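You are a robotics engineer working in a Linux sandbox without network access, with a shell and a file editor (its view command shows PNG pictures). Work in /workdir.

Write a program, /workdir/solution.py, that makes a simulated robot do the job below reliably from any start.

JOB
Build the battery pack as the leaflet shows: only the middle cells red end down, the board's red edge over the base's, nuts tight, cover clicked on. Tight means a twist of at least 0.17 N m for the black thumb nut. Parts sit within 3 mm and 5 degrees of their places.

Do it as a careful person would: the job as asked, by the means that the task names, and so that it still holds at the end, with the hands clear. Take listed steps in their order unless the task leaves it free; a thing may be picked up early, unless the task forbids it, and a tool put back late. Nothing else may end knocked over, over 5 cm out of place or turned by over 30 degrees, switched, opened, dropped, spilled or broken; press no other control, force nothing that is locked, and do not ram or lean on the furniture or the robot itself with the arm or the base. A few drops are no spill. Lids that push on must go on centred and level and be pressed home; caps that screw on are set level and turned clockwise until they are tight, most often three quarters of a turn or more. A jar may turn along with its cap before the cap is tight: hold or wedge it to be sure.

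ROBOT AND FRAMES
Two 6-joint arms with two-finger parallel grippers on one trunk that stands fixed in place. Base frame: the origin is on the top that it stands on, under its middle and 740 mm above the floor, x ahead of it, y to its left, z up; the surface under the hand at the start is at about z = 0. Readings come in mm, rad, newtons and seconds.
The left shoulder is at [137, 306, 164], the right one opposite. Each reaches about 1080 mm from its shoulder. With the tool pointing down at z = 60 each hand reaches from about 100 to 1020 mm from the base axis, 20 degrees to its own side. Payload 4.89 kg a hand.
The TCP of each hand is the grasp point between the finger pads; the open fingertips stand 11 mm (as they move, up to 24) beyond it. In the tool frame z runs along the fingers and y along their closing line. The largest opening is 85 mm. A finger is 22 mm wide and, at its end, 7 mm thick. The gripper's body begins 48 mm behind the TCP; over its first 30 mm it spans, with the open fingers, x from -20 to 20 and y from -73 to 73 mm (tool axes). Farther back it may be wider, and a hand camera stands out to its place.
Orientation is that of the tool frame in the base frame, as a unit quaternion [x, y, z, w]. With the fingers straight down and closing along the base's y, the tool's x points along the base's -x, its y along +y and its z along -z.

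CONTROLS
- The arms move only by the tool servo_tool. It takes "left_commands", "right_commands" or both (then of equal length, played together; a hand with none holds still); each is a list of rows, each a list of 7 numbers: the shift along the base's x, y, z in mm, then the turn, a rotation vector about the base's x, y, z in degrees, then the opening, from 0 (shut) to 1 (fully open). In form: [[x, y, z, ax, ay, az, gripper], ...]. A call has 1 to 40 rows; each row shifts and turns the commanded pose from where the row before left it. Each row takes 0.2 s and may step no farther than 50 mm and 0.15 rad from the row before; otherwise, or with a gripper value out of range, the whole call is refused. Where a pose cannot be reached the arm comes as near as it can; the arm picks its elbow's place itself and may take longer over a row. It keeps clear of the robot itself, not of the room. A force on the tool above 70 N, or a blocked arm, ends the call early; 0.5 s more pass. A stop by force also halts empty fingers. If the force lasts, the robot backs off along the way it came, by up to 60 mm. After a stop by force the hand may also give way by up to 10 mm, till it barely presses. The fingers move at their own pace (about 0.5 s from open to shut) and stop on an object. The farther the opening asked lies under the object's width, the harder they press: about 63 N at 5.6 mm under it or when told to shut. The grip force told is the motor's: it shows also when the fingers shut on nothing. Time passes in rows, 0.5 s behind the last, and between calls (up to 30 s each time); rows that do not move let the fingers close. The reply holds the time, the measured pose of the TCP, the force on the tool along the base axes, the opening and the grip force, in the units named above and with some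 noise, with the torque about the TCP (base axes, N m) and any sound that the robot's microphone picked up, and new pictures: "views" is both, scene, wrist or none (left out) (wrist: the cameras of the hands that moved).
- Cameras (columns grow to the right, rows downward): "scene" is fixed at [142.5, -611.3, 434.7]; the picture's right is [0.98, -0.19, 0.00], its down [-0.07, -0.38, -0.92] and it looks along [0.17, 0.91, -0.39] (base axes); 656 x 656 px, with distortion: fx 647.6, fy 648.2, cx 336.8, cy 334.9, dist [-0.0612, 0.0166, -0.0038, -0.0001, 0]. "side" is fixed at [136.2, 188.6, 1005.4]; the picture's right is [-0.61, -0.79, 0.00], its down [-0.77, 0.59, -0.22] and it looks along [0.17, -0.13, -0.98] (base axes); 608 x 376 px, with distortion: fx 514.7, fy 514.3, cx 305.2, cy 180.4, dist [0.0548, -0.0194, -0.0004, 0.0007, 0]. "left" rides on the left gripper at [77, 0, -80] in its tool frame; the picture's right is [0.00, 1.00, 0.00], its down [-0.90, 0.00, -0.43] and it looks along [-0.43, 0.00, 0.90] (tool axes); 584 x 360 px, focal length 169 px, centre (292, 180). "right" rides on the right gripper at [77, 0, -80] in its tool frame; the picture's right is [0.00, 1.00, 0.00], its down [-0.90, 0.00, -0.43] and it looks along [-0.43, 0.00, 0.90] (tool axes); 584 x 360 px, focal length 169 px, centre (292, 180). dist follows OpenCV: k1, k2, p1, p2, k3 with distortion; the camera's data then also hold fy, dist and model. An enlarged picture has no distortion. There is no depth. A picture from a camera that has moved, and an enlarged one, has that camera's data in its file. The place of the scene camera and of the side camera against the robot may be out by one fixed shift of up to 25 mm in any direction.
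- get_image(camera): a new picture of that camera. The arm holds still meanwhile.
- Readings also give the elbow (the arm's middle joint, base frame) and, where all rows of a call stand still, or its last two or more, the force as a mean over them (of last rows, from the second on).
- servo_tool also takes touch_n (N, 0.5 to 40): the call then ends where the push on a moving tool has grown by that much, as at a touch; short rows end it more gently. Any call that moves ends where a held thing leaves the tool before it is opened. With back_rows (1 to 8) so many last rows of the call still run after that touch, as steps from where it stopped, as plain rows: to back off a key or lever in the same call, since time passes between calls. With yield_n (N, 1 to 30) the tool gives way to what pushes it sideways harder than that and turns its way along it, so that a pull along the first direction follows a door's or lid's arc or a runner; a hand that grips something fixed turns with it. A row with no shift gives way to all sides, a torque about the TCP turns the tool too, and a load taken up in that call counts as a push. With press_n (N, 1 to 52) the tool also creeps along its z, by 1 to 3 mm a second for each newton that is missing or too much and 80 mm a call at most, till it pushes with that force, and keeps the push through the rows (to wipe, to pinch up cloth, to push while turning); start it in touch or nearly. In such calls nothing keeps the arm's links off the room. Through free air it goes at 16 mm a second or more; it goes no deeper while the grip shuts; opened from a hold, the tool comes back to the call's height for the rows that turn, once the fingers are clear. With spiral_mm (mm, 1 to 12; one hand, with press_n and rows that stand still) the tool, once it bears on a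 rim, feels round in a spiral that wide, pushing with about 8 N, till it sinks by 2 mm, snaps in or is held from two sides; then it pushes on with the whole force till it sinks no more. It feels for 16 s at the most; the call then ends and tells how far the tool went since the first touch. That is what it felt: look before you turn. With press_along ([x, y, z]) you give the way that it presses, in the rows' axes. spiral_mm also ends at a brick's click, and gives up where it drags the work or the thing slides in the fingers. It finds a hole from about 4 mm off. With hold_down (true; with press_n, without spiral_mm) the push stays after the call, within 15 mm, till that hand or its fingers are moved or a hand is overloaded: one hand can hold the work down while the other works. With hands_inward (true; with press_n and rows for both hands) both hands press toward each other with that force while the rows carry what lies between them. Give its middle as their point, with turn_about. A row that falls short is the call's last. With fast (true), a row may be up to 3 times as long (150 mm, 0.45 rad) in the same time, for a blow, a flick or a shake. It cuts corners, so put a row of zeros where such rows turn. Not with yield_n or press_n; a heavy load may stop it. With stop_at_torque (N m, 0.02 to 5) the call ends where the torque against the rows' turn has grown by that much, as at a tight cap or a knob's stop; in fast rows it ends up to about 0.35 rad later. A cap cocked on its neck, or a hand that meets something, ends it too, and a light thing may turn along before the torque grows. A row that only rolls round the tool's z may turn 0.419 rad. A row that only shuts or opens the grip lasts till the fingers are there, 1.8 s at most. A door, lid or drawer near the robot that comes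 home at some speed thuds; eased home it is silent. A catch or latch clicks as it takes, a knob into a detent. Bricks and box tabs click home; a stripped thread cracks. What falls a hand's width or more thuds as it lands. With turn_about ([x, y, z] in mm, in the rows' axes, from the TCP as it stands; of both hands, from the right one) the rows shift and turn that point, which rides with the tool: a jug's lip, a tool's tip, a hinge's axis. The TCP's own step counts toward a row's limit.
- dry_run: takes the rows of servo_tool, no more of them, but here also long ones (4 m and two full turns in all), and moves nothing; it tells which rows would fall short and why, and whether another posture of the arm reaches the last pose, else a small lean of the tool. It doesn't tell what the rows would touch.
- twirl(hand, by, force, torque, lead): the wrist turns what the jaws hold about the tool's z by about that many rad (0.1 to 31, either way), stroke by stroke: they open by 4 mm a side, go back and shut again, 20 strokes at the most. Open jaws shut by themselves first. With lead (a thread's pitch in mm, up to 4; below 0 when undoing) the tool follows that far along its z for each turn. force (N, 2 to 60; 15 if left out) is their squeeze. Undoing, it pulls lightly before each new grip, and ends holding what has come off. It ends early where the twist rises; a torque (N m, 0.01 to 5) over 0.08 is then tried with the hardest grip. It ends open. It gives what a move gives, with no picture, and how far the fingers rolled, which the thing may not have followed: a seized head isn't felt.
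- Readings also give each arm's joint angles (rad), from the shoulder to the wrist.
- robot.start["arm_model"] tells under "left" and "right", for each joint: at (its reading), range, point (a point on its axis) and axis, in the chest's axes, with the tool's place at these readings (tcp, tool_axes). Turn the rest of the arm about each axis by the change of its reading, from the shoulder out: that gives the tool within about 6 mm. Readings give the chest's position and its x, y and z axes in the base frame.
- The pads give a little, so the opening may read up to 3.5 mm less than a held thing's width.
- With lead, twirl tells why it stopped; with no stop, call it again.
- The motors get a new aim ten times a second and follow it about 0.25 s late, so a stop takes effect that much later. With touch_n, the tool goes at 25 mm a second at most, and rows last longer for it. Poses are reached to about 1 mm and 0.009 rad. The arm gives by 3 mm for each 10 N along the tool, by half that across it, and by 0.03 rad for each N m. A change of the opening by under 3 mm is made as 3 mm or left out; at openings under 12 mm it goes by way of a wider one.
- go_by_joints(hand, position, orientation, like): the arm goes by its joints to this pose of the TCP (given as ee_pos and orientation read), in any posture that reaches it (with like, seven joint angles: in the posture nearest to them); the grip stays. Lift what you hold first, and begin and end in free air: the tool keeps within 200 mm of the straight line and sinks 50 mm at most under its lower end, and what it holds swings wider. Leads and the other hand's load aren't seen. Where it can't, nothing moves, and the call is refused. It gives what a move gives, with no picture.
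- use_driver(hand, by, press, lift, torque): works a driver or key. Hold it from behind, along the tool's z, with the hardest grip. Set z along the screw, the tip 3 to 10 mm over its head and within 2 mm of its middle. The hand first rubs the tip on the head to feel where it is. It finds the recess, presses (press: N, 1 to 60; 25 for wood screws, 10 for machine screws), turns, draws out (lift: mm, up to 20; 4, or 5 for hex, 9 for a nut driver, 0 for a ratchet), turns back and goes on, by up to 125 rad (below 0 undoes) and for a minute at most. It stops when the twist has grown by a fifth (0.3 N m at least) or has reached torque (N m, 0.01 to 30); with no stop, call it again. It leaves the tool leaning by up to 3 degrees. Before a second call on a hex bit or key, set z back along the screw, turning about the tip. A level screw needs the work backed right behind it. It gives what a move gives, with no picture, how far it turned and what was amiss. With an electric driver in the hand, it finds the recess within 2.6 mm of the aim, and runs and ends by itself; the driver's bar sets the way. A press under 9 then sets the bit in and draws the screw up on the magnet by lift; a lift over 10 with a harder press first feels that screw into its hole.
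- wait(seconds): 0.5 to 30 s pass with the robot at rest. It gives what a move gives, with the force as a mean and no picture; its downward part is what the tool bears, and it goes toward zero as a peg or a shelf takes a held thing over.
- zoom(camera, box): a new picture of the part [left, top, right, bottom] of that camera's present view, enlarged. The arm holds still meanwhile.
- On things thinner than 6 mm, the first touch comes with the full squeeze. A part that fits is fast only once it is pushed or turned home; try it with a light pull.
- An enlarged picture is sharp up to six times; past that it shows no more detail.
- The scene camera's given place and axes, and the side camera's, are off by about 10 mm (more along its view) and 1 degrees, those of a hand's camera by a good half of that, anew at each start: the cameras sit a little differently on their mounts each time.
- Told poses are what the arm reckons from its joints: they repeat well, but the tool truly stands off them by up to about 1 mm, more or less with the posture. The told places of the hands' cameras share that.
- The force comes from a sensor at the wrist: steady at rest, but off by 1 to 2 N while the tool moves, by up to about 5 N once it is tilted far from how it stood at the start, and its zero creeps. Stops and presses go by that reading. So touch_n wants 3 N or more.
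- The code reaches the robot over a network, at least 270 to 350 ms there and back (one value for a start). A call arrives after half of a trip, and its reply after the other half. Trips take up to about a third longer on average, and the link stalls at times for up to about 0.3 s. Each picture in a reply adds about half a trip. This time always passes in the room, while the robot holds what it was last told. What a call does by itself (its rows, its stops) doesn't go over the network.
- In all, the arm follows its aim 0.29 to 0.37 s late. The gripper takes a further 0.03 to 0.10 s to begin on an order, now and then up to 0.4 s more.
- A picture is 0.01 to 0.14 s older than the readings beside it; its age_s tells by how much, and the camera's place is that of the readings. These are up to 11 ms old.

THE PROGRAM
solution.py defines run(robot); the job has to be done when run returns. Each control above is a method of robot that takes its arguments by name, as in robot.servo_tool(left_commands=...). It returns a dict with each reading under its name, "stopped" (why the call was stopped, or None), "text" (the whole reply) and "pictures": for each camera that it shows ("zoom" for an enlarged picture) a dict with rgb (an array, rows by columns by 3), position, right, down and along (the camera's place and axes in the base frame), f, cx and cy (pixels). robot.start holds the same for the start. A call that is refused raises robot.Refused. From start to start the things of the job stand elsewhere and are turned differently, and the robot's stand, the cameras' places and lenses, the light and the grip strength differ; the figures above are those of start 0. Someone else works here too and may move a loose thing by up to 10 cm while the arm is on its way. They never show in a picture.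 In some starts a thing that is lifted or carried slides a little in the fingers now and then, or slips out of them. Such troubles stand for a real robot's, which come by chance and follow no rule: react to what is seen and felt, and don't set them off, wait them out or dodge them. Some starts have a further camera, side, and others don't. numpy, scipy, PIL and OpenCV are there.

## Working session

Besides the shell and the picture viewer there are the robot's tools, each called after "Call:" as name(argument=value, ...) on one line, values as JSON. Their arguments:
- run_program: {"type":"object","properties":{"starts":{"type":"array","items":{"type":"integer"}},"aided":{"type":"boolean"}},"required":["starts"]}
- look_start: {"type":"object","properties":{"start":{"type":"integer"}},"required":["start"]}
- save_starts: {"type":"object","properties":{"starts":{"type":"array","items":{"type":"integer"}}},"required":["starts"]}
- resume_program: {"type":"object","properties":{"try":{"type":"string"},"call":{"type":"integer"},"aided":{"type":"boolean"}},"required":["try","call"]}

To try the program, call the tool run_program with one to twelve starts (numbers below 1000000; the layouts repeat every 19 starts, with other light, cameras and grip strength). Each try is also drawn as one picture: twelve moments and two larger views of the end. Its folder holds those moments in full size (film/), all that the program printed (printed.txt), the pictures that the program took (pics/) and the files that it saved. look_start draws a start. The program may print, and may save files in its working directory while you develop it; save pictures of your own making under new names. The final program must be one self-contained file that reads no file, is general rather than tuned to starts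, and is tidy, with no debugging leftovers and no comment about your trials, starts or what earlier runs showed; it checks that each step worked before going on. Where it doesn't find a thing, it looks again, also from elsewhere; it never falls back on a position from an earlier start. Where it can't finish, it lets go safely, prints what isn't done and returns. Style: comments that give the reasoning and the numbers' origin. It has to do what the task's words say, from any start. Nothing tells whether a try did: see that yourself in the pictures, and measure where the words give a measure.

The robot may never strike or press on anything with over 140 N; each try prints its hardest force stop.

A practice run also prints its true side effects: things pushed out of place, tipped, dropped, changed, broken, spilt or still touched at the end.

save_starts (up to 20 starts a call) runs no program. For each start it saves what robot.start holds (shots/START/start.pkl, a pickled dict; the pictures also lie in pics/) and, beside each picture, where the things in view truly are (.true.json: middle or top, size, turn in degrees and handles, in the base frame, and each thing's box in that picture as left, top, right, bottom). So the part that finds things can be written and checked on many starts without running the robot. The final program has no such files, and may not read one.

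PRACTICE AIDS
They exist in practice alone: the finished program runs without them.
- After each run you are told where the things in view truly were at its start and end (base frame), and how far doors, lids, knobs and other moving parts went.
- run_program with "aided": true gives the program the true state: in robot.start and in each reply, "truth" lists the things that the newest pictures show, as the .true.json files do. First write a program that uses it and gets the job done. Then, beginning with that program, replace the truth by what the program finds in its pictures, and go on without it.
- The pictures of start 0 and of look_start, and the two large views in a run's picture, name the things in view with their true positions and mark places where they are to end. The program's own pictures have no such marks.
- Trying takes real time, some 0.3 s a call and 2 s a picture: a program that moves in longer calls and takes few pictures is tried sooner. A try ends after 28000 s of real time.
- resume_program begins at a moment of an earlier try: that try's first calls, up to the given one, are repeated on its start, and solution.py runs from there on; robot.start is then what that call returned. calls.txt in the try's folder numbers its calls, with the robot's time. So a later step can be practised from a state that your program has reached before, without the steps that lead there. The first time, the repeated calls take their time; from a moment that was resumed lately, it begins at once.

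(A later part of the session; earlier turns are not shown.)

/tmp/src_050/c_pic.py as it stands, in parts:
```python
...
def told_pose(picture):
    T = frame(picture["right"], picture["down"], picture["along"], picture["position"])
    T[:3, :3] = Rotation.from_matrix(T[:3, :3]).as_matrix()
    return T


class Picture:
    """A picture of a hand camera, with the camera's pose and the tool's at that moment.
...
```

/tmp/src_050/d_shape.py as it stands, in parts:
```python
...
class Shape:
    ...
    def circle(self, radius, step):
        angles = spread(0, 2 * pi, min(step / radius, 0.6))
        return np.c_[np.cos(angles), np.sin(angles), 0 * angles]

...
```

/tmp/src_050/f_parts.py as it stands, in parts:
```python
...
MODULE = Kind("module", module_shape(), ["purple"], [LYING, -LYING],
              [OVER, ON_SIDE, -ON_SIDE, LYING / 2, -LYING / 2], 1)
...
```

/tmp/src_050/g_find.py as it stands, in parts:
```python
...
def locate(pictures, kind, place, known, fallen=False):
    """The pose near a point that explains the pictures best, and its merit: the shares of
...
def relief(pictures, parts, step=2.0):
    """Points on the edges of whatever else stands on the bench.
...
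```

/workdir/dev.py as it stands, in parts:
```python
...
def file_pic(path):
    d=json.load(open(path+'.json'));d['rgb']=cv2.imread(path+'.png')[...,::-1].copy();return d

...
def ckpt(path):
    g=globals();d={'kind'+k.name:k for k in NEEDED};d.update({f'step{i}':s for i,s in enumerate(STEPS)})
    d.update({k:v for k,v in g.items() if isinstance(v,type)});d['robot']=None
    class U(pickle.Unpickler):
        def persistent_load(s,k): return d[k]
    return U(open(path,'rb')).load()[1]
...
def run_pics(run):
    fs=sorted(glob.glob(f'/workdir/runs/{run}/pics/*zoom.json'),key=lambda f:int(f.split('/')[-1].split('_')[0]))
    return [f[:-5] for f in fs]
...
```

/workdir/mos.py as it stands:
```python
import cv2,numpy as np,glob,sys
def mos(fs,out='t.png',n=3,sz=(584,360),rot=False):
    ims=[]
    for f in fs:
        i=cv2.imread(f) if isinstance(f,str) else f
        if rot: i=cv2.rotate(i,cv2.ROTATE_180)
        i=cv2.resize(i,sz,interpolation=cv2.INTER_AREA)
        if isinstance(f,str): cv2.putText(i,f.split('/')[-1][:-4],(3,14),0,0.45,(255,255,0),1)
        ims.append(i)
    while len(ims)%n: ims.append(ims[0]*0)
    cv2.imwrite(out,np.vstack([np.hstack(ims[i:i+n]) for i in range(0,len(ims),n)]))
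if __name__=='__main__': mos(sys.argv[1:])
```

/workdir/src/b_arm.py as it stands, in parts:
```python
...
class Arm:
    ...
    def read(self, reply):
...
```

```bash
cd /workdir && export OMP_NUM_THREADS=1 && sed -n 55,58p dev.py; sed -n 91,114p dev.py; sed -n '/^def on_grid/,/^def /p' src/g_find.py; grep -n "BENCH_SIZE\|BENCH_CORNER" src/*.py | cut -c1-130; sed -n '/^def racked/,/^def hiding/p' src/g_find.py; grep -n "RACK" src/*.py | cut -c1-150; sed -n '/^class Part/,$p' src/f_parts.py; grep -A1 "^117[34] \|^1240 \|^1299 \|^1356 \|^1411 " runs/059_start220/log.txt | cut -c1-330 | grep touch
```

```text
def file_pic(path):
    d=json.load(open(path+'.json'));d['rgb']=cv2.imread(path+'.png')[...,::-1].copy();return d

KINDS={k.name:k for k in NEEDED}
def ckpt(path):
    g=globals();d={'kind'+k.name:k for k in NEEDED};d.update({f'step{i}':s for i,s in enumerate(STEPS)})
    d.update({k:v for k,v in g.items() if isinstance(v,type)});d['robot']=None
    class U(pickle.Unpickler):
        def persistent_load(s,k): return d[k]
    return U(open(path,'rb')).load()[1]
def bench_image(b,extra=()):
    im=cloud_image(b.bench.columns.data,b.bench.parts)
    for pts in extra:
        for x,y,z in pts: cv2.circle(im,(int(599-y),int(639-x)),1,(255,255,255) if z<60 else (255,0,255),-1)
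    return im

def unpack(d):
    a=KeptArm();a.camera_error=d['err'];a.cast=d.get('cast',0);a.width=d['width'];a.told_mount=inv(d['tool'])@d['told'];T=d['told']
    return Picture(a,dict(rgb=d['rgb'],f=d['f'],cx=d['centre'][0]+.5,cy=d['centre'][1]+.5,right=T[:3,0],down=T[:3,1],along=T[:3,2],position=T[:3,3]))
class Drop:
        d=pickle.load(open(path,'rb'));s.name=path.split('_start')[1].replace('/drop','.')[:-4];s.kind=KINDS[d['kind']];s.truth=d['truth'];s.c=np.array(s.truth['centre']);s.seen=d['seen'];s.was=d['was']
        s.wide=[unpack(p) for p in d['wide']];s.close=[unpack(p) for p in d['close']];s.known=[Part(KINDS[k],T) for k,T in d['known']]
def drops(kinds=None,run='046'):
    for f in sorted(glob.glob(f'/workdir/runs/{run}_start*/drop*.pkl')):
        d=Drop(f)
        if not kinds or d.kind.name in kinds: yield d

def on_grid(picture, image, z, step, outside=0):
    """An image of the picture's size, laid on a level grid over the bench."""
    rows, columns = (BENCH_SIZE / step).astype(int)
    return cv2.warpPerspective(image, picture.from_plane(z, BENCH_CORNER, step), (columns, rows),
                               flags=cv2.INTER_LINEAR | cv2.WARP_INVERSE_MAP, borderValue=(outside,) * 3)


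def paint_of(picture, kind):
src/g_find.py:5:BENCH_CORNER, BENCH_SIZE = np.array([-60, -480]), np.array([700, 1080])
src/g_find.py:11:    rows, columns = (BENCH_SIZE / step).astype(int)
src/g_find.py:12:    return cv2.warpPerspective(image, picture.from_plane(z, BENCH_CORNER, step), (columns, rows),
src/g_find.py:38:    points = np.c_[BENCH_CORNER + step * np.argwhere(peaks), np.take(heights, np.argmax(layers, axis=0)[peaks])]
src/g_find.py:257:    grid = tuple((BENCH_SIZE / step).astype(int))
src/g_find.py:271:            seen = cv2.warpPerspective(agreement, picture.from_plane(z, BENCH_CORNER, step), tuple(PICTURE_SIZE)
src/g_find.py:295:    voters = np.zeros((len(heights), *(BENCH_SIZE / step).astype(int)), np.uint32)      # a bit for each picture
src/g_find.py:301:        place = np.round((points[-1][:, :2] - BENCH_CORNER) / step).astype(int)
def racked(kind, poses):
    """Whether cells at these poses stand in the rack, which hides their feet."""
    return (kind is CELL) & (abs(apply(poses, kind.middle)[..., 2] - 38.5) < 3) & (abs(poses[..., 2, 2]) > 0.95)


def hiding(kind, T):
src/g_find.py:6:RACK_TOP = 24
src/g_find.py:63:    return [block((x - 25, x + 25), (y - 25, y + 25), (0, RACK_TOP))] if racked(kind, T) else []
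src/g_find.py:73:    floor = RACK_TOP * racked(kind, poses)[:, None] - 1
class Part:
    """One real part and where it is thought to be."""

    def __init__(self, kind, pose):
        self.kind, self.pose = kind, pose
        self.stopovers = []      # where it was set down before; doing so again would gain nothing
        self.doubted = False     # whether it may lie anyhow

    @property
    def middle(self):
        return apply(self.pose, self.kind.middle)

    @property
    def skin(self):
        return apply(self.pose, self.kind.skin)

    @property
    def fallen(self):
        return self.doubted and (self.kind.askew(self.pose) or self.kind.tilt(self.pose) > 0.4)

    @property
    def floor(self):
        """The height of what it has fallen on."""
        lowest = self.skin[:, 2].min() if self.fallen else 0
        return lowest * (lowest > 3)

    @property
    def solids(self):
        return [solid.moved(self.pose) for solid in self.kind.shape.solids]

    def distance(self, points):
        return np.min([solid.distance(points) for solid in self.solids], axis=0)

    def overlaps(self, other):
        distance = norm(self.middle - other.middle)
        if distance > self.kind.radius + other.kind.radius:
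            return False
        return distance < 12 or min(self.distance(other.skin).min(), other.distance(self.skin).min()) < -3


1174 2174s w2918 servo_tool {'left_commands': '7 rows sum [  0.    -0.   -13.84  -0.    -0.     0.  ] g46.0', 'touch_n': 6} => left_ee_pos: [378.7, 14.9, 28.7] | left_wrist_force: [1.2, -0.7, -0.4] | left_moment: [0.12, 0.12, 0.1] | left_grip_width: 46.4 | stopped in row 6 (left hand): the force on the tool changed by as much as
1175 2175s w2919 servo_tool {'left_commands': '3 rows sum [ 0.  0.  3. -0. -0. -0.] g46.0', 'touch_n': 15} => left_ee_pos: [378.5, 14.7, 31.4] | left_wrist_force: [0.8, -0.7, -1.0] | left_moment: [0.15, 0.12, 0.06] | left_grip_width: 46.4
1240 2291s w3015 servo_tool {'right_commands': '7 rows sum [  0.     0.   -13.84  -0.     0.     0.  ] g46.0', 'touch_n': 6} => right_ee_pos: [379.0, 14.6, 28.8] | right_wrist_force: [2.8, -5.0, -2.2] | right_moment: [0.72, 0.38, -0.02] | right_grip_width: 46.0 | stopped in row 7 (right hand): the force on the tool changed by as
1241 2293s w3016 servo_tool {'right_commands': '3 rows sum [ 0.  0.  3. -0. -0.  0.] g46.0', 'touch_n': 15} => right_ee_pos: [379.2, 14.7, 31.8] | right_wrist_force: [2.5, -4.8, -3.9] | right_moment: [0.75, 0.42, -0.01] | right_grip_width: 46.0
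1299 2452s w3183 servo_tool {'right_commands': '7 rows sum [  0.     0.   -14.85  -0.    -0.     0.  ] g46.0', 'touch_n': 6} => right_ee_pos: [368.3, 31.3, 27.6] | right_wrist_force: [-0.4, 0.1, -0.6] | right_moment: [0.03, -0.1, 0.04] | right_grip_width: 46.8 | stopped in row 7 (right hand): the force on the tool changed by as 
1300 2454s w3183 servo_tool {'right_commands': '3 rows sum [ 0.  0.  3. -0.  0. -0.] g46.0', 'touch_n': 15} => right_ee_pos: [368.0, 31.1, 30.8] | right_wrist_force: [-0.5, -0.2, -1.4] | right_moment: [0.05, -0.11, 0.0] | right_grip_width: 46.8
1356 2614s w3345 servo_tool {'right_commands': '7 rows sum [  0.     0.   -14.85   0.    -0.     0.  ] g46.0', 'touch_n': 6} => right_ee_pos: [368.3, 30.2, 27.7] | right_wrist_force: [-0.1, 0.3, -1.2] | right_moment: [-0.02, -0.06, 0.02] | right_grip_width: 46.0 | stopped in row 6 (right hand): the force on the tool changed by a
1357 2615s w3346 servo_tool {'right_commands': '3 rows sum [ 0.  0.  3.  0.  0. -0.] g46.0', 'touch_n': 15} => right_ee_pos: [368.2, 30.5, 30.8] | right_wrist_force: [-0.1, 0.1, -2.1] | right_moment: [0.01, -0.06, -0.01] | right_grip_width: 46.0
1411 2770s w3506 servo_tool {'right_commands': '7 rows sum [  0.   0. -15.  -0.   0.   0.] g46.0', 'touch_n': 6} => right_ee_pos: [368.2, 31.4, 30.2] | right_wrist_force: [-1.5, 1.0, 0.2] | right_moment: [-0.12, -0.21, 0.01] | right_grip_width: 46.0 | stopped in row 7 (right hand): the force on the tool changed by as much as was
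1412 2772s w3507 servo_tool {'right_commands': '3 rows sum [ 0.  0.  3.  0. -0. -0.] g46.0', 'touch_n': 15} => right_ee_pos: [368.3, 31.4, 33.0] | right_wrist_force: [-1.1, 1.0, -0.8] | right_moment: [-0.15, -0.21, -0.02] | right_grip_width: 46.0
```

```bash
cd /workdir && export OMP_NUM_THREADS=1 && cat > /tmp/a.py <<'E'
exec(open('dev.py').read())
import time
run='059_start220'
b=ckpt(f'runs/{run}/s14.ckpt')
fs=run_pics(run); zs=[l.split() for l in open(f'runs/{run}/calls.txt') if l.strip().endswith('zoom')]
a=[x for x in b.arms if x.side=='left'][0]
def pic(f):
    d=file_pic(f); a.pose=told_pose(d)@inv(a.told_mount); a.width=85; return Picture(a,d)
P=[pic(f) for f,z in zip(fs,zs) if 1118<int(z[0])<=1150]; print(len(P))
def top(points):
    im=np.zeros((400,400,3),np.uint8)
    for x,y,z in sorted(points.tolist(),key=lambda p:p[2]):
        c=cv2.applyColorMap(np.uint8([[min(255,z*8)]]),cv2.COLORMAP_JET)[0,0].tolist(); cv2.circle(im,(int(200-(y-25)*2),int(200-(x-372)*2)),2,c,-1)
    cv2.circle(im,(200,200),26,(255,255,255),1); return im
mod=[p for p in b.bench.parts if p.kind is MODULE][0]
m,T=locate(P[5:],MODULE,np.array([370,28,7.]),[],True); mod.pose=T
ims=[top(b.bench.columns.data)]
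for S in (P[:5],P[5:],P):
    t=time.time(); r=relief(S,b.bench.parts); print(len(r),time.time()-t); ims.append(top(r))
row=[cv2.resize(p.rgb[...,::-1],(400,247)) for p in (P[0],P[2],P[5],P[7])]
cv2.imwrite('/tmp/m.png',np.vstack([np.hstack(ims),np.hstack(row)]))
E
python - < /tmp/a.py
```

```text
10
1748 1.426910638809204
224 1.0607354640960693
1881 2.5236258506774902
```

View /tmp/m.png

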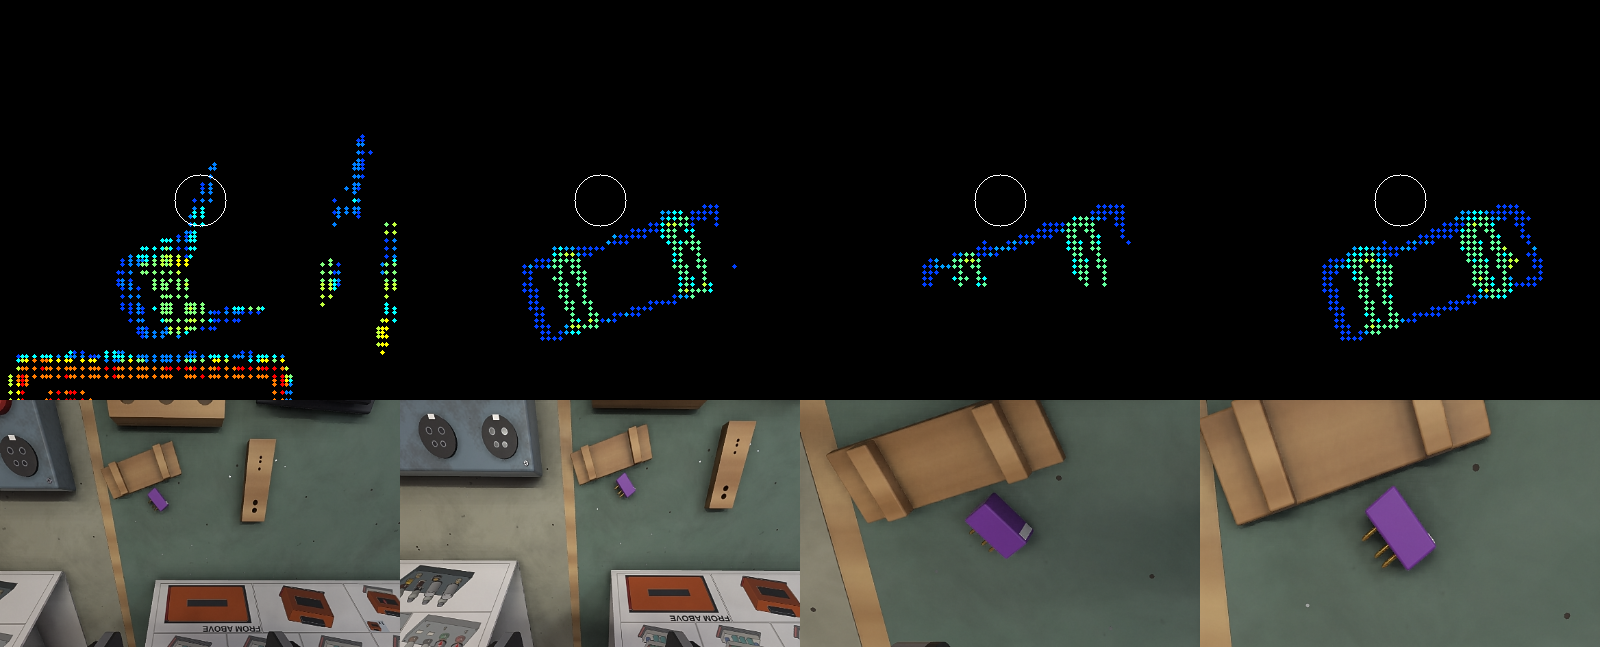

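```bash
cd /workdir && sed -n '/^def run/,$p' exp/devrun.py; cat /tmp/p3.py | head -50; sed -n '/^HOLDS/,/^HUB/p' src/h_plan.py; sed -n '/^class Rescuer/,$p' src/i_zplan.py
```

```text
def run(robot):
    global SPY
    SPY = Spy(robot); t0 = time.time()
    try:
        if CFG.get('resume'):
            b = restore(CFG['resume']); b.__dict__.setdefault('tight', []); b.__dict__.setdefault('landed_early', False); b.bench.__dict__.setdefault('blocked', []); [(a.__dict__.setdefault('clicked', False), a.__dict__.setdefault('cast', 0)) for a in b.arms]; b.pack.kind = pack_kind(b.done); [(p.__dict__.setdefault('stopovers', []), p.__dict__.setdefault('doubted', False)) for p in b.bench.parts]; exec(CFG.get('fix', ''), dict(globals(), b=b)); r = SPY.wait(seconds=0.5)
            if CFG.get('call'): SPY.n = CFG['call'] + 1; [a.read(r) for a in b.arms]
            assert all(norm(a.pose[:3, 3] - r[a.side + '_ee_pos']) < 2 for a in b.arms), 'checkpoint does not match'
        else: b = Builder(SPY); b.persist(b.take_stock); note('stock', [(p.kind.name, p.middle.round().tolist()) for p in b.bench.parts]); save(b, 'stock'); b.persist(b.place_base); save(b, 's00')
        B.append(b)
        if CFG.get('exec'): exec(open(CFG['exec']).read(), dict(globals(), b=b)); return
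        for step in STEPS[len(b.done):CFG.get('until', 99)]:
            b.persist(b.attempt, step); save(b, f's{len(b.done):02d}')
        if len(b.done) == len(STEPS): b.withdraw(); print('BUILT')
    except Exception: print(traceback.format_exc()[-700:])
    finally: print('calls', SPY.n, 'sim', round(SPY.t), 'wall', round(time.time() - t0))
import os
NAMES=os.environ['D'].split()
exec(open('/tmp/p2.py').read())
for f in sorted(glob.glob('/workdir/runs/046_start*/drop*.pkl')):
    name=f.split('_start')[1].replace('/drop','.')[:-4]
    if not any(name.startswith(n) for n in NAMES): continue
    d=pickle.load(open(f,'rb'));K=KINDS[d['kind']];m,T=pickle.load(open(f'/tmp/loc_{name}.pkl','rb'))
    if T is None: continue
    T=K.settled(T)
    if K.tilt(T)<.1 and not K.askew(T): continue
    n=int(name[0]);b=setup(19+n);c=ckpt(f'/workdir/runs/046_start{n}/s00.ckpt');b.bench.columns=c.bench.columns
    part=Part(K,T);part.doubted=True;b.bench.parts=[Part(KINDS[k],T) for k,T in d['known']]+[part];b.pack=[p for p in b.bench.parts if p.kind is BASE][0]
    tk=b.bench.was_taken(part);b.bench.clear_relief(part)
    step=[s for s in STEPS if s.kind is K][0];t=time.time();out=[]
    try:
        for i in range(4):
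            p,pick,put,last=b.begin_transfer([part],b.pack.pose@step.place,step.entry+20)
            out.append(f"{p.kind.name[:3] if p is not part else ''}{'' if pick.grasp in GRASPS[p.kind] else 'M'}w{pick.grasp.width}l{pick.grasp.lean}p{pick.play:.0f}"+('=>GOAL' if last else f">t{np.degrees(p.kind.tilt(put.pose)):.0f}"))
            if last: break
            p.pose=p.kind.rested(put.pose);p.stopovers.append(p.middle);b.travel(put.above(120))
    except Trouble as e: out.append('FAIL')
    print(name,K.name,round(np.degrees(K.tilt(T))),'TAKEN'*int(tk),*out,f'{time.time()-t:.0f}s x{b.dry}',flush=True)
HOLDS = {
    HOLDER: [((x, 0, 9), Y, 58) for x in (0, -45, 45)] + [((0, y, 9), Z, 18) for y in (-17, 17)],
    CELL: [((0, 0, z), Y, 18) for z in (32.5, 10, 55)] + [((0, 0, 32.5), Z, 65)],
    SPACER: [((0, 0, 14.5), Y, 15), ((0, 0, 14.5), Z, 29)],
    BOARD: [((x, 0, 0.8), Y, 58) for x in (-45, 45)],
    NUT: [((0, 0, 11.5), Y, 25), ((0, 0, 8), Z, 16)],
    MODULE: [((0, 0, 7), Y, 26), ((0, 0, 7), X, 14), ((0, 0, 3.5), Z, 21)],
    FUSE: [((0, 0, 6.5), Y, 19), ((0, 0, 3), Z, 20)],
    COVER: [((0, 0, 123), Y, 14), ((0, 0, 123), X, 68)] + [((x, 0, 55), Y, 70) for x in (-52, 52)],
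}


def makeshift_grasps(part):
    """Grasps for a part just as it lies, each with the depth by which the pads reach past the hold.

    The lowest corner of the pads goes down as far as there is room, by 9 mm at most."""
    vertical = part.pose[2, :3]
    for point, line, width in HOLDS.get(part.kind, ()):
        for spin in np.arange(6 if line is Y and not part.kind.symmetry else 1) * pi / 6:
            closing = apply(turn(Z * spin), line)
            slope = closing @ vertical
            up = unit(vertical - slope * closing)
            room = apply(part.pose, point)[2] - part.floor - abs(slope) * (width / 2 + 10) - 0.8
            for lean in (0, 20, -20, 40, -40, 55, -55) if abs(slope) < 0.9 else ():
                along = apply(turn(closing * radians(lean)), -up)
                depth = min(9, room / (cos(radians(lean)) + sin(radians(abs(lean)))))
                tips = point + depth * along + (11 - depth) * np.sign(lean) * np.cross(closing, along)
                for grasp in grasps(tips, closing, width, [lean], up, False) if depth > 1.2 else ():
                    if part.distance(apply(part.pose @ grasp.T, hand_skin(width + 3, 2.5))).min() > 0.5:
                        yield grasp, depth


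def twins(kind):
    """The moves of a part that leave it as it was. A spacer has two like ends."""
    count = kind.symmetry or 12
    spins = [turn(Z * 2 * pi * i / count) for i in range(count)]
    if kind is SPACER:
        spins += [shift(z=2 * kind.middle[2]) @ turn(Y * pi) @ T for T in spins]
    return spins


def way_up(tool):
    """The shift that raises a hand by 1 mm within the plane of its pads."""
    closing = tool[:3, 1]
    return (Z - closing[2] * closing) / (1 - closing[2] ** 2)


@lru_cache(64)
def hand_skin(opening, step):
    """Points on the gripper, closest together on the pads."""
    fingers = finger_solids(opening)
    pads = fingers[0:2] + fingers[5:7]
    return np.vstack([solid.skin(step if solid in pads else 1.5 * step) for solid in fingers]
                     + [solid.skin(3 * step) for solid in HAND_BODY])


# ---------------------------------------------------------------------------------------
# The bench, and ways across it
# ---------------------------------------------------------------------------------------

# The trunk's foot, its plate and its pole, and the two arms' feet.
ROBOT_BODY = [rod(50, (0, 80)), block((-75, 77), (-29, 29), (79, 107)), block((-150, 25), (-25, 25), (105, 700)),
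              *(rod(radius, (0, top), 60, y) for y in (-420, 420) for radius, top in ((86, 100), (66, 230)))]
SHOULDER_SWEEPS = [rod(230, (90, 230), 60, y) for y in (-420, 420)]      # no place for a tall part
HUB = np.array([330, 200, 0])      # over the middle of the bench, on an arm's own side
class Rescuer(Planner):
    """Gets a part into the open by a makeshift grasp, and as near to a usual rest as the hand
    can turn it. If that is not all the way, it tips over by itself as it is let go of."""

    def landings(self, grasp):
        """The poses over the origin in which a part that is held so can be left, each with how
        bad that is: by its tilt, its drop where the fingers touch down first, and the hand's lean."""
        kind, found = self.kind, []
        for lean, cant in itertools.product(range(-70, 71, 10), (0, 35, -35)):
            T = turn(X * radians(cant)) @ turn(Y * radians(180 + lean)) @ inv(grasp.T)
            T = kind.rested(T) if kind.tilt(T) < 0.3 else T
            T = shift(*-apply(T, kind.middle)[:2], -apply(T, kind.skin)[:, 2].min()) @ T
            drop = max(0, 0.4 - apply(T @ grasp.T, hand_skin(grasp.width + RELEASE_MARGINS[0], 7))[:, 2].min(),
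                       0.4 - apply(T @ grasp.T, hand_skin(grasp.width, 7))[:, 2].min())
            if drop < 10:
                slant = acos(-np.clip((T @ grasp.T)[2, 2], -1, 1))
                found.append((kind.tilt(T) + drop / 20 + slant / 4, raised(T, drop)))
        return sorted(found, key=lambda landing: landing[0])

    def puts(self, part, grasp, landing):
        places = self.open_places(part, [turn(Z * yaw) @ landing for yaw in np.arange(8) * pi / 4])
        return filter(None, (self.bench.stance(part, place.pose, grasp, RELEASE_MARGINS) for place in places))

    def pairs(self, stops):
        """Each stance for a pick with each of its best landings, the most promising first."""
        found = []
        for part in self.parts:
            for grasp, depth in makeshift_grasps(part):
                pick = self.bench.stance(part, part.pose, grasp, PICK_MARGINS, part.floor)
                if self.fit_to_pick(pick):
                    merit = min(pick.play, 6) + min(depth, 4) - 8 * self.bench.hidden(part, pick) - grasp.lean / 30
                    found += [(merit - 10 * harm, part, pick, landing) for harm, landing in self.landings(grasp)[:6]]
        return [pair[1:] for pair in sorted(found, key=lambda pair: -pair[0])]

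    def transfers(self, arm, stops):
        for part, pick, landing in super().transfers(arm, stops):
            for put in self.puts(part, pick.grasp, landing):
                yield part, pick, put, None


class Raker(Planner):
    """Finds how to draw a part out of a corner where the fingers can't get round it."""

    def pairs(self, stops):
        found, shares = [], (0.15, 0.3, 0.6, 1)
        for part in self.parts:
            back = inv(placed(part.pose, 0 * Z))
            near = part.skin[norm((part.skin - part.middle)[:, :2], axis=1) < 12]
            top, ways = np.r_[part.middle[:2], near[:, 2].max()], []
            for move in (apply(turn(Z * yaw), 35 * X) for yaw in np.arange(16) * pi / 8):
                rooms = [self.bench.room(part.skin + share * move, [part]) for share in (0, *shares)]
                ways += [(sum(rooms), move)] * bool(min(rooms) > min(0, rooms[0]) - 2)
            for yaw, lean in itertools.product(np.arange(12) * pi / 6, (0, 25, 50)):
                tips = apply(inv(part.pose), top + 11 * sin(radians(lean)) * Z)
                for grasp in grasps(tips, apply(back @ turn(Z * yaw), Y), 0, [lean], apply(back, Z), False):
                    start = self.bench.stance(part, part.pose, grasp, [2])
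                    for room, move in ways if start and not start.aside.any() else ():
                        along = [self.bench.stance(part, shift(*share * move) @ part.pose, grasp, [2])
                                 for share in shares[1:]]
                        found += [(room - lean / 10, part, start, along[-1], None)] * all(along)
        return [pair[1:] for pair in sorted(found, key=lambda pair: -pair[0])]
```

```bash
cd /workdir && ls && cat cfg.json && wc -l src/* && grep -n "def search" -A75 src/i_work.py
```

```text
build.py
cal008.pkl
cal009.pkl
cfg.json
col.pkl
dev.py
exp
fing.py
fing2.py
log.txt
mos.py
notes.txt
ov.py
ov_scene.png
ov_side.png
pics
relief_proto.py
runs
shots
solution.py
src
start0
t.png
t1.py
t2.png
t2.py
t3.py
{"keep":0}
   103 src/a_core.py
   230 src/b_arm.py
   107 src/c_pic.py
   194 src/d_shape.py
    49 src/d_zhand.py
   229 src/e_fit.py
   229 src/f_parts.py
   341 src/g_find.py
   284 src/h_plan.py
   334 src/i_work.py
   198 src/i_zplan.py
   103 src/i_zzwrench.py
   432 src/j_job.py
    25 src/k_run.py
  2858 total
163:    def search(self):
164-        """Finds the lost parts again: round their last places, else on the whole bench."""
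165-        while self.lost:
166-            part = self.lost[-1]
167-            # With only a part of the bench in view, a poor match may be some other thing.
168-            pose = self.identify(part, self.look_round(part.middle), 0.1 * (part.kind in NEEDED))
169-            for survey, caution in (((), 0), (ELSEWHERE, -0.2)):
170-                pose = self.identify(part, self.survey(*survey), caution) if pose is None else pose
171-            if pose is None:
172-                raise GiveUp(f"the {part.kind.name} is nowhere to be seen")
173-            note("found", part.kind.name, part.kind.tilt(pose), float(part.kind.askew(pose)), part.pose, pose)
174-            self.lost.pop()
175-            part.pose, part.doubted = pose, True      # if it is lost again, this was a mistake
176-            self.bench.clear_relief(part)
177-
178-    def around(self, part):
179-        """The solids that may hide some of a part."""
180-        near = [other for other in self.bench.parts if other is not part and norm(other.middle - part.middle) < 200]
181-        return [solid for other in near for solid in other.solids] + hiding(part.kind, part.pose) + ROBOT_BODY
182-
183-    def sight(self, part):
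184-        """Takes a close look at a part that lies on the bench, and corrects its pose.
185-        Tells whether it is still about where it was."""
186-        kind, others = part.kind, self.around(part)
187-        picture = self.picture = zoom_on(self.arm, part.skin, 12)
188-        picture.fingers += self.held.solids if self.held else []
189-        share, paint, T = recognise(picture, kind, part.pose, others)
190-        note("sight", kind.name, share, paint, part.pose, T, picture, kind)
191-        # The pack's parts have play, which costs edges. Glare can pale the paint of a flat top.
192-        if share < (0.5 if kind in NEEDED else 0.42) or paint < 0.15 and share < 0.85:
193-            return False
194-        part.pose = kind.spun_like(T, part.pose)
195-        return True
196-
197-    def sight_in_hand(self):
198-        """Finds how the held part sits between the pads, which let it slide only in their plane."""
199-        part, tool = self.held, self.arm.pose
200-        part.pose = tool @ self.in_hand
201-        picture, others = zoom_on(self.arm, part.skin, 20), self.around(part)
202-        T, share = close_fit(picture, part.kind, part.pose, [0.8, 0.4, 0.8], [0.3, 1.5, 0.3], 2, others, tool)
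203-        first = share
204-        # It may have slid down, or turned between the pads. A plug's ends hardly show against them.
205-        if share < (0.55 if part.kind in PLUGS else 0.85):
206-            pads, paint = tool @ shift(z=fingertip(self.arm.width) - 6), paint_seen(picture, part.kind.shape, T, others)
207-            for drop, twist in itertools.product((0, 3, 6, 10), (0, -6, 6)):
208-                guess = raised(pads @ turn(Y * radians(twist)) @ inv(pads) @ part.pose, -drop)
209-                slid, slid_share = close_fit(picture, part.kind, guess, [2, 0.4, 2], [0.3, 4, 0.3], 2.5, others, tool)
210-                if (slid_share > max(share, first + 0.1)
211-                        and paint_seen(picture, part.kind.shape, slid, others) > paint - 0.05):
212-                    T, share = slid, slid_share
213-        note("in hand", part.kind.name + f"{first:.2f}", share, paint_seen(picture, part.kind.shape, T), part.pose, T, picture, part.kind, tool)
214-        if share > 0.5:
215-            self.in_hand, part.pose = inv(tool) @ T, T
216-
217-    def check_hold(self):
218-        part = self.held
219-        if part is not None:
220-            part.pose = self.arm.pose @ self.in_hand
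221-            if self.arm.width < self.held_width - 4:
222-                self.held = None
223-                part.pose = part.kind.rested(raised(part.pose, -part.skin[:, 2].min()))
224-                raise self.lose(part, "has slipped out", True)
225-
226-    # -- Picking up
227-
228-    def approach(self, arm, stance):
229-        """An arm's poses and joint angles on its way down to a stance, or None. The way
230-        starts where the arm is if it is at work, else over the middle of the bench."""
231-        hub = self.hub(arm)
232-        way = [(arm.pose, arm.q) if arm is self.arm else (hub, arm.inverse(hub, arm.q_model))]
233-        corners = [raised(way[0][0], max(0, 200 - way[0][0][2, 3])), stance.above(HOVER + 60), stance.tool]
234-        for by_hub in ([], [placed(stance.tool, hub[:3, 3])]):
235-            way = way[:1]
236-            for corner in corners[:1] + by_hub + corners[1:]:
237-                line = arm.line(*way[-1], corner)
238-                if line is None:
```

```bash
cd /workdir && grep -n "relief" src/*.py && cat /tmp/a.py
```

```text
src/g_find.py:287:def relief(pictures, parts, step=2.0):
src/g_find.py:328:    """Points all over the leaflets, of which the relief holds only the lower parts. They face
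src/h_plan.py:129:    def set_relief(self, points):
src/h_plan.py:141:    def clear_relief(self, part):
src/h_plan.py:229:        part lies on, if that isn't the bench; the relief may have it up to 7 mm too high."""
src/i_work.py:176:            self.bench.clear_relief(part)
src/j_job.py:88:        self.bench.set_relief(relief(first, self.bench.parts))
exec(open('dev.py').read())
import time
run='059_start220'
b=ckpt(f'runs/{run}/s14.ckpt')
fs=run_pics(run); zs=[l.split() for l in open(f'runs/{run}/calls.txt') if l.strip().endswith('zoom')]
a=[x for x in b.arms if x.side=='left'][0]
def pic(f):
    d=file_pic(f); a.pose=told_pose(d)@inv(a.told_mount); a.width=85; return Picture(a,d)
P=[pic(f) for f,z in zip(fs,zs) if 1118<int(z[0])<=1150]; print(len(P))
def top(points):
    im=np.zeros((400,400,3),np.uint8)
    for x,y,z in sorted(points.tolist(),key=lambda p:p[2]):
        c=cv2.applyColorMap(np.uint8([[min(255,z*8)]]),cv2.COLORMAP_JET)[0,0].tolist(); cv2.circle(im,(int(200-(y-25)*2),int(200-(x-372)*2)),2,c,-1)
    cv2.circle(im,(200,200),26,(255,255,255),1); return im
mod=[p for p in b.bench.parts if p.kind is MODULE][0]
m,T=locate(P[5:],MODULE,np.array([370,28,7.]),[],True); mod.pose=T
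ims=[top(b.bench.columns.data)]
for S in (P[:5],P[5:],P):
    t=time.time(); r=relief(S,b.bench.parts); print(len(r),time.time()-t); ims.append(top(r))
row=[cv2.resize(p.rgb[...,::-1],(400,247)) for p in (P[0],P[2],P[5],P[7])]
cv2.imwrite('/tmp/m.png',np.vstack([np.hstack(ims),np.hstack(row)]))
```

```bash
cd /workdir && sed -n 283,341p src/g_find.py && sed -n 110,284p src/h_plan.py
```

```text
        cv2.polylines(edges, [hull], True, 0, 7)
    return edges > 0


def relief(pictures, parts, step=2.0):
    """Points on the edges of whatever else stands on the bench.

    A point counts if four pictures put an edge there, and their cameras don't stand in one
    line: an edge that runs along such a line would fit at any height."""
    heights = np.r_[np.arange(0, 60, 3.0), np.arange(60, 200, 4.0)]
    layer, agreement = edge_heights(pictures, heights, step)
    eyes = np.array([picture.camera[:3, 3] for picture in pictures])
    voters = np.zeros((len(heights), *(BENCH_SIZE / step).astype(int)), np.uint32)      # a bit for each picture
    cells, points = [], []
    for i, (picture, eye) in enumerate(zip(pictures, eyes)):
        v, u = np.nonzero(strange_edges(picture, parts) & (agreement[i] > 0.45))
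        rays = apply(picture.camera, np.c_[(np.c_[u, v] - picture.centre) / picture.f, np.ones(len(u))]) - eye
        points.append(eye + rays * ((heights[layer[i][v, u]] - eye[2]) / rays[:, 2])[:, None])
        place = np.round((points[-1][:, :2] - BENCH_CORNER) / step).astype(int)
        cells.append(np.c_[layer[i][v, u], place])
        for offset in lattice([-1, 0, 1], [0, 1], [0, 1]).astype(int):
            voters[tuple(np.clip(cells[-1] + offset, 0, np.array(voters.shape) - 1).T)] |= np.uint32(1 << i)
    bits = voters[tuple(np.clip(np.vstack(cells), 0, np.array(voters.shape) - 1).T)]
    groups, group_of = np.unique(bits, return_inverse=True)
    members = (groups[:, None] >> np.arange(len(pictures), dtype=np.uint32)) & np.uint32(1) > 0
    sound = np.array([row.sum() >= 4 and np.linalg.eigvalsh(np.cov(eyes[row, :2].T))[0] > 30 ** 2 for row in members])
    points = np.vstack(points)[sound[group_of]]
    points = np.unique(np.round(points[points[:, 2] > 5] / 3), axis=0) * 3
    for part in parts:
        points = points[part.distance(points) > 4]
    points = points[KDTree(points).query_ball_point(points, 8, return_length=True) >= 6]
    return np.vstack([points[:0], *clusters(points, 15)])


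def clusters(points, gap):
    """The groups of points that hang together. Shadows' edges and chance agreements make
    small ones, which belong to nothing."""
    cells, cell_of = np.unique(np.round(points / 6), axis=0, return_inverse=True)
    tree = KDTree(6 * cells)
    count, numbers = connected_components(tree.sparse_distance_matrix(tree, gap, output_type="coo_matrix"))
    groups = (points[numbers[cell_of.ravel()] == number] for number in range(count))
    return [group for group in groups if len(group) > 25]


def leaflets(points):
    """Points all over the leaflets, of which the relief holds only the lower parts. They face
    the robot, lean back by 30 degrees and are 265 mm high."""
    sheets, slope = [], tan(radians(30))
    for x, y, z in (cluster.T for cluster in clusters(points[points[:, 2] > 70], 25)):
        foot = np.median(x - slope * z)
        on = abs(x - slope * z - foot) < 7
        if on.mean() > 0.55 and z[on].min() < 78 and z[on].max() > 90:
            # The outer ones go on beyond what was surveyed.
            ends = (-700 if y.min() < -400 else y.min() - 8), (800 if y.max() > 450 else y.max() + 14)
            sheet = lattice([foot - 3], np.arange(*ends, 6), np.arange(60, 271, 6))
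            sheets.append(sheet + np.outer(slope * sheet[:, 2], X))
    return sheets


# ---------------------------------------------------------------------------------------
# The bench, and ways across it
# ---------------------------------------------------------------------------------------

# The trunk's foot, its plate and its pole, and the two arms' feet.
ROBOT_BODY = [rod(50, (0, 80)), block((-75, 77), (-29, 29), (79, 107)), block((-150, 25), (-25, 25), (105, 700)),
              *(rod(radius, (0, top), 60, y) for y in (-420, 420) for radius, top in ((86, 100), (66, 230)))]
SHOULDER_SWEEPS = [rod(230, (90, 230), 60, y) for y in (-420, 420)]      # no place for a tall part
HUB = np.array([330, 200, 0])      # over the middle of the bench, on an arm's own side
AMPLE = 15.0                       # more room than this is no better


class Bench:
    """All that is known of what stands on the bench."""

    def __init__(self):
        self.parts, self.columns = [], KDTree([[0, 0, 0]])
        self.blocked = []      # spots that seemed free but were not

    def set_relief(self, points):
        for solid in ROBOT_BODY:
            points = points[solid.distance(points) > 8]
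        # Only edges are seen, so all that lies under one counts as solid.
        columns = [points[points[:, 2] > z] * [1, 1, 0] + z * Z for z in np.arange(4, 200, 5)]
        self.columns = KDTree(np.unique(np.round(np.vstack([points, *columns, *leaflets(points)]) / 2), axis=0) * 2)

    def was_taken(self, part):
        """Whether something else stood in a part's place when the bench was surveyed."""
        outline = part.skin[part.skin[:, 2] > part.middle[2]]
        return np.mean(self.columns.query(outline)[0] < 5) > 0.6

    def clear_relief(self, part):
        self.columns = KDTree(self.columns.data[part.distance(self.columns.data) > 4])

    def with_parts(self, parts):
        """The bench as it would be with other parts on it."""
        bench = copy(self)
        bench.parts = parts
        return bench

    def distances(self, points, but, reach):
        """For each point, how far it is from anything but the bench top and the given parts."""
        distances = np.minimum(self.columns.query(points, distance_upper_bound=reach)[0], reach)
        solids = [solid for part in self.parts if part not in but for solid in part.solids]
        low, high = points.min(axis=0), points.max(axis=0)
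        for solid in solids + ROBOT_BODY:
            size = abs(solid.T[:3, :3]) @ solid.half + reach
            middle = solid.T[:3, 3]
            if (middle - size < high).all() and (middle + size > low).all():
                near = (abs(points - middle) < size).all(axis=1)
                distances[near] = np.minimum(distances[near], solid.distance(points[near]))
        return distances

    def room(self, points, but=()):
        return self.distances(points, but, AMPLE).min()

    def hidden(self, part, stance):
        """The share of a part that other things hide from the camera, just before it is taken."""
        points, eye = apply(stance.pose, part.kind.skin[::7]), apply(stance.above(15), CAMERA)
        near = [other for other in self.parts if other is not part and norm(other.middle - points[0]) < 150]
        solids = [solid for other in near for solid in other.solids] + ROBOT_BODY
        return np.any([solid.hides(points, eye) for solid in solids], axis=0).mean()

    def arm_room(self, arm, q, but=()):
        """The room round the arm's shoulder, forearm and three wrist housings, taken as balls."""
        tool, (foot, shoulder, elbow, first, second, _), _ = arm.forward(q)
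        third = apply(tool, -245 * Z)
        centres = np.array([1.1 * shoulder - 0.1 * foot, (elbow + first) / 2, (elbow + 3 * first) / 4,
                            first, (first + second) / 2, second, (second + third) / 2, third])
        return (np.minimum(self.distances(centres, but, 90), centres[:, 2]) - [75, 55, 55, 68, 58, 62, 58, 70]).min()

    def route(self, arm, start, q, goal, load=None, but=(), opening=None):
        """The lowest free way up, across and down, as poses and joint angles, or None.

        load: points on what the hand holds, in the tool frame. Low ways come first, as
        what slips out of the fingers then doesn't fall far."""
        body = hand_skin(round(opening or arm.opening), 7)
        body = body if load is None else np.r_[body, load]
        depth = max(T[2, 3] - apply(T, body)[:, 2].min() for T in (start, goal))
        foot, hub = arm.points[0], HUB * [1, arm.sign, 1]
        # Near the trunk the wrist has no room to roll. It has, upright at the hub, or farther ahead.
        by_hub = [placed(swing((T[:3, 3] - foot) * [1, 1, 0], (hub - foot) * [1, 1, 0]) @ swing(T[:3, 2], -Z) @ T, hub)
                  for T in (start, goal)]
        detours = [], by_hub, [placed(T, [hub[0], T[1, 3], 0]) for T in (start, goal)]
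        for drawn_in, height, detour in itertools.product((0, 0.1), (0, 105, 150, 200, 290), detours):
            z = max(height + depth, start[2, 3], goal[2, 3])
            # A stretched arm can't rise without drawing in.
            corners = [placed(T, [*T[:2, 3] + drawn_in * (foot[:2] - T[:2, 3]), z]) for T in (start, goal)]
            corners[1:1] = [raised(T, z) for T in detour]
            way, last, angles = [], start, q
            for corner in [*corners, goal]:
                line = arm.line(last, angles, corner)
                if line is None:
                    break
                way, (last, angles) = way + line, line[-1]
            else:
                if self.passable(arm, [(start, q), *way], body, z, but):
                    return way
        return None

    def passable(self, arm, way, body, z, but):
        """Whether a way has room: ample on its level stretch, less where it ends. Where it
        rises, it may be as tight as at its start."""
        at_start = self.room(apply(way[0][0], body), but)
        for (A, _), (B, q) in zip(way, way[1:]):
            least = 10 if min(A[2, 3], B[2, 3]) > z - 1 else min(2, at_start - 0.5) if B[2, 3] > A[2, 3] else 2
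            if not np.allclose(A, B, atol=0.01):
                poses = np.array([between(A, B, share, roll_between(A, B)) for share in (0.25, 0.5, 0.75, 1)])
                points = np.vstack([apply(T, body) for T in poses])
                if min(self.room(points, but), points[:, 2].min()) < least:
                    return False
                if self.arm_room(arm, q, but) < 3:
                    return False
        return True

    def stance(self, part, pose, grasp, margins, floor=0):
        """How the hand can stand to take or leave a part at a pose, or None.

        margins: by how much the fingers may open, widest first. floor: the top of what the
        part lies on, if that isn't the bench; the relief may have it up to 7 mm too high."""
        tool = pose @ grasp.T
        if (tool[2, 2] > 0.1 or abs(tool[2, 1]) > 0.77
                or apply(tool, hand_skin(grasp.width, 7))[:, 2].min() < floor + 0.3):
            return None
        play, opening = 0.5, None
        for margin in margins:
            wide = min(grasp.width + margin, FULL_OPENING)
            hand = apply(tool, hand_skin(wide, 2.5))
            room = self.room(hand[hand[:, 2] > floor + 7] if floor else hand, [part])
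            if min(room, margin / 2) > play:
                play, opening = min(room, margin / 2), wide
            if room > margin / 2 or room < -margin / 2 - 2:
                break
        if opening is None:
            return None
        # The way out leads straight up, or from under the trunk's plate first to the side.
        hand, ahead = apply(tool, hand_skin(opening, 7)), unit(tool[:3, 2] * [1, 1, 0])
        load = apply(pose, part.kind.skin[::3])
        gaps = [(solid, points, least) for solid in ROBOT_BODY
                for points, least in ((hand, 2), (load, min(2, solid.distance(load).min() - 0.5)))]
        for rise, aside in ((0, 0 * Z), (6, -45 * ahead), (20, 45 * ahead)):
            shifts = [rise * Z, rise * Z + aside / 2, *(aside + (rise + more) * Z for more in (0, 30, 60))]
            if all(solid.distance(points + move).min() > least for solid, points, least in gaps for move in shifts):
                if not rise or all(self.room(hand + move) > 1 for move in shifts):
                    return Stance(pose, grasp, opening, play + room / 10, rise * Z + aside)
        return None

    def free_spots(self, part, count=6):
        """Places in the middle of the bench with the most room round them."""
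        spots = lattice(np.arange(150, 440, 10), np.arange(-270, 280, 10), [6])
        room, best = self.distances(spots, [part], 150), []
        room = np.minimum(room, self.distances(spots + 90 * Z, [part], 150))
        for spot in self.blocked + part.stopovers:
            room = np.minimum(room, norm((spots - spot)[:, :2], axis=1) - 30)
        for _ in range(count):
            best.append(spots[room.argmax()] * [1, 1, 0])
            room[norm(spots - best[-1], axis=1) < 70] = -1
        return best


class Stance:
    """The hand at a part: the part's pose, the grasp, the fingers' opening, the play that
    this leaves, and the shift by which the hand first leaves."""

    def __init__(self, pose, grasp, opening, play, aside):
        self.pose, self.grasp, self.opening, self.play, self.aside = pose, grasp, opening, play, aside

    @property
    def tool(self):
        return self.pose @ self.grasp.T

    def above(self, height):
        return shift(*self.aside + height * way_up(self.tool)) @ self.tool
```

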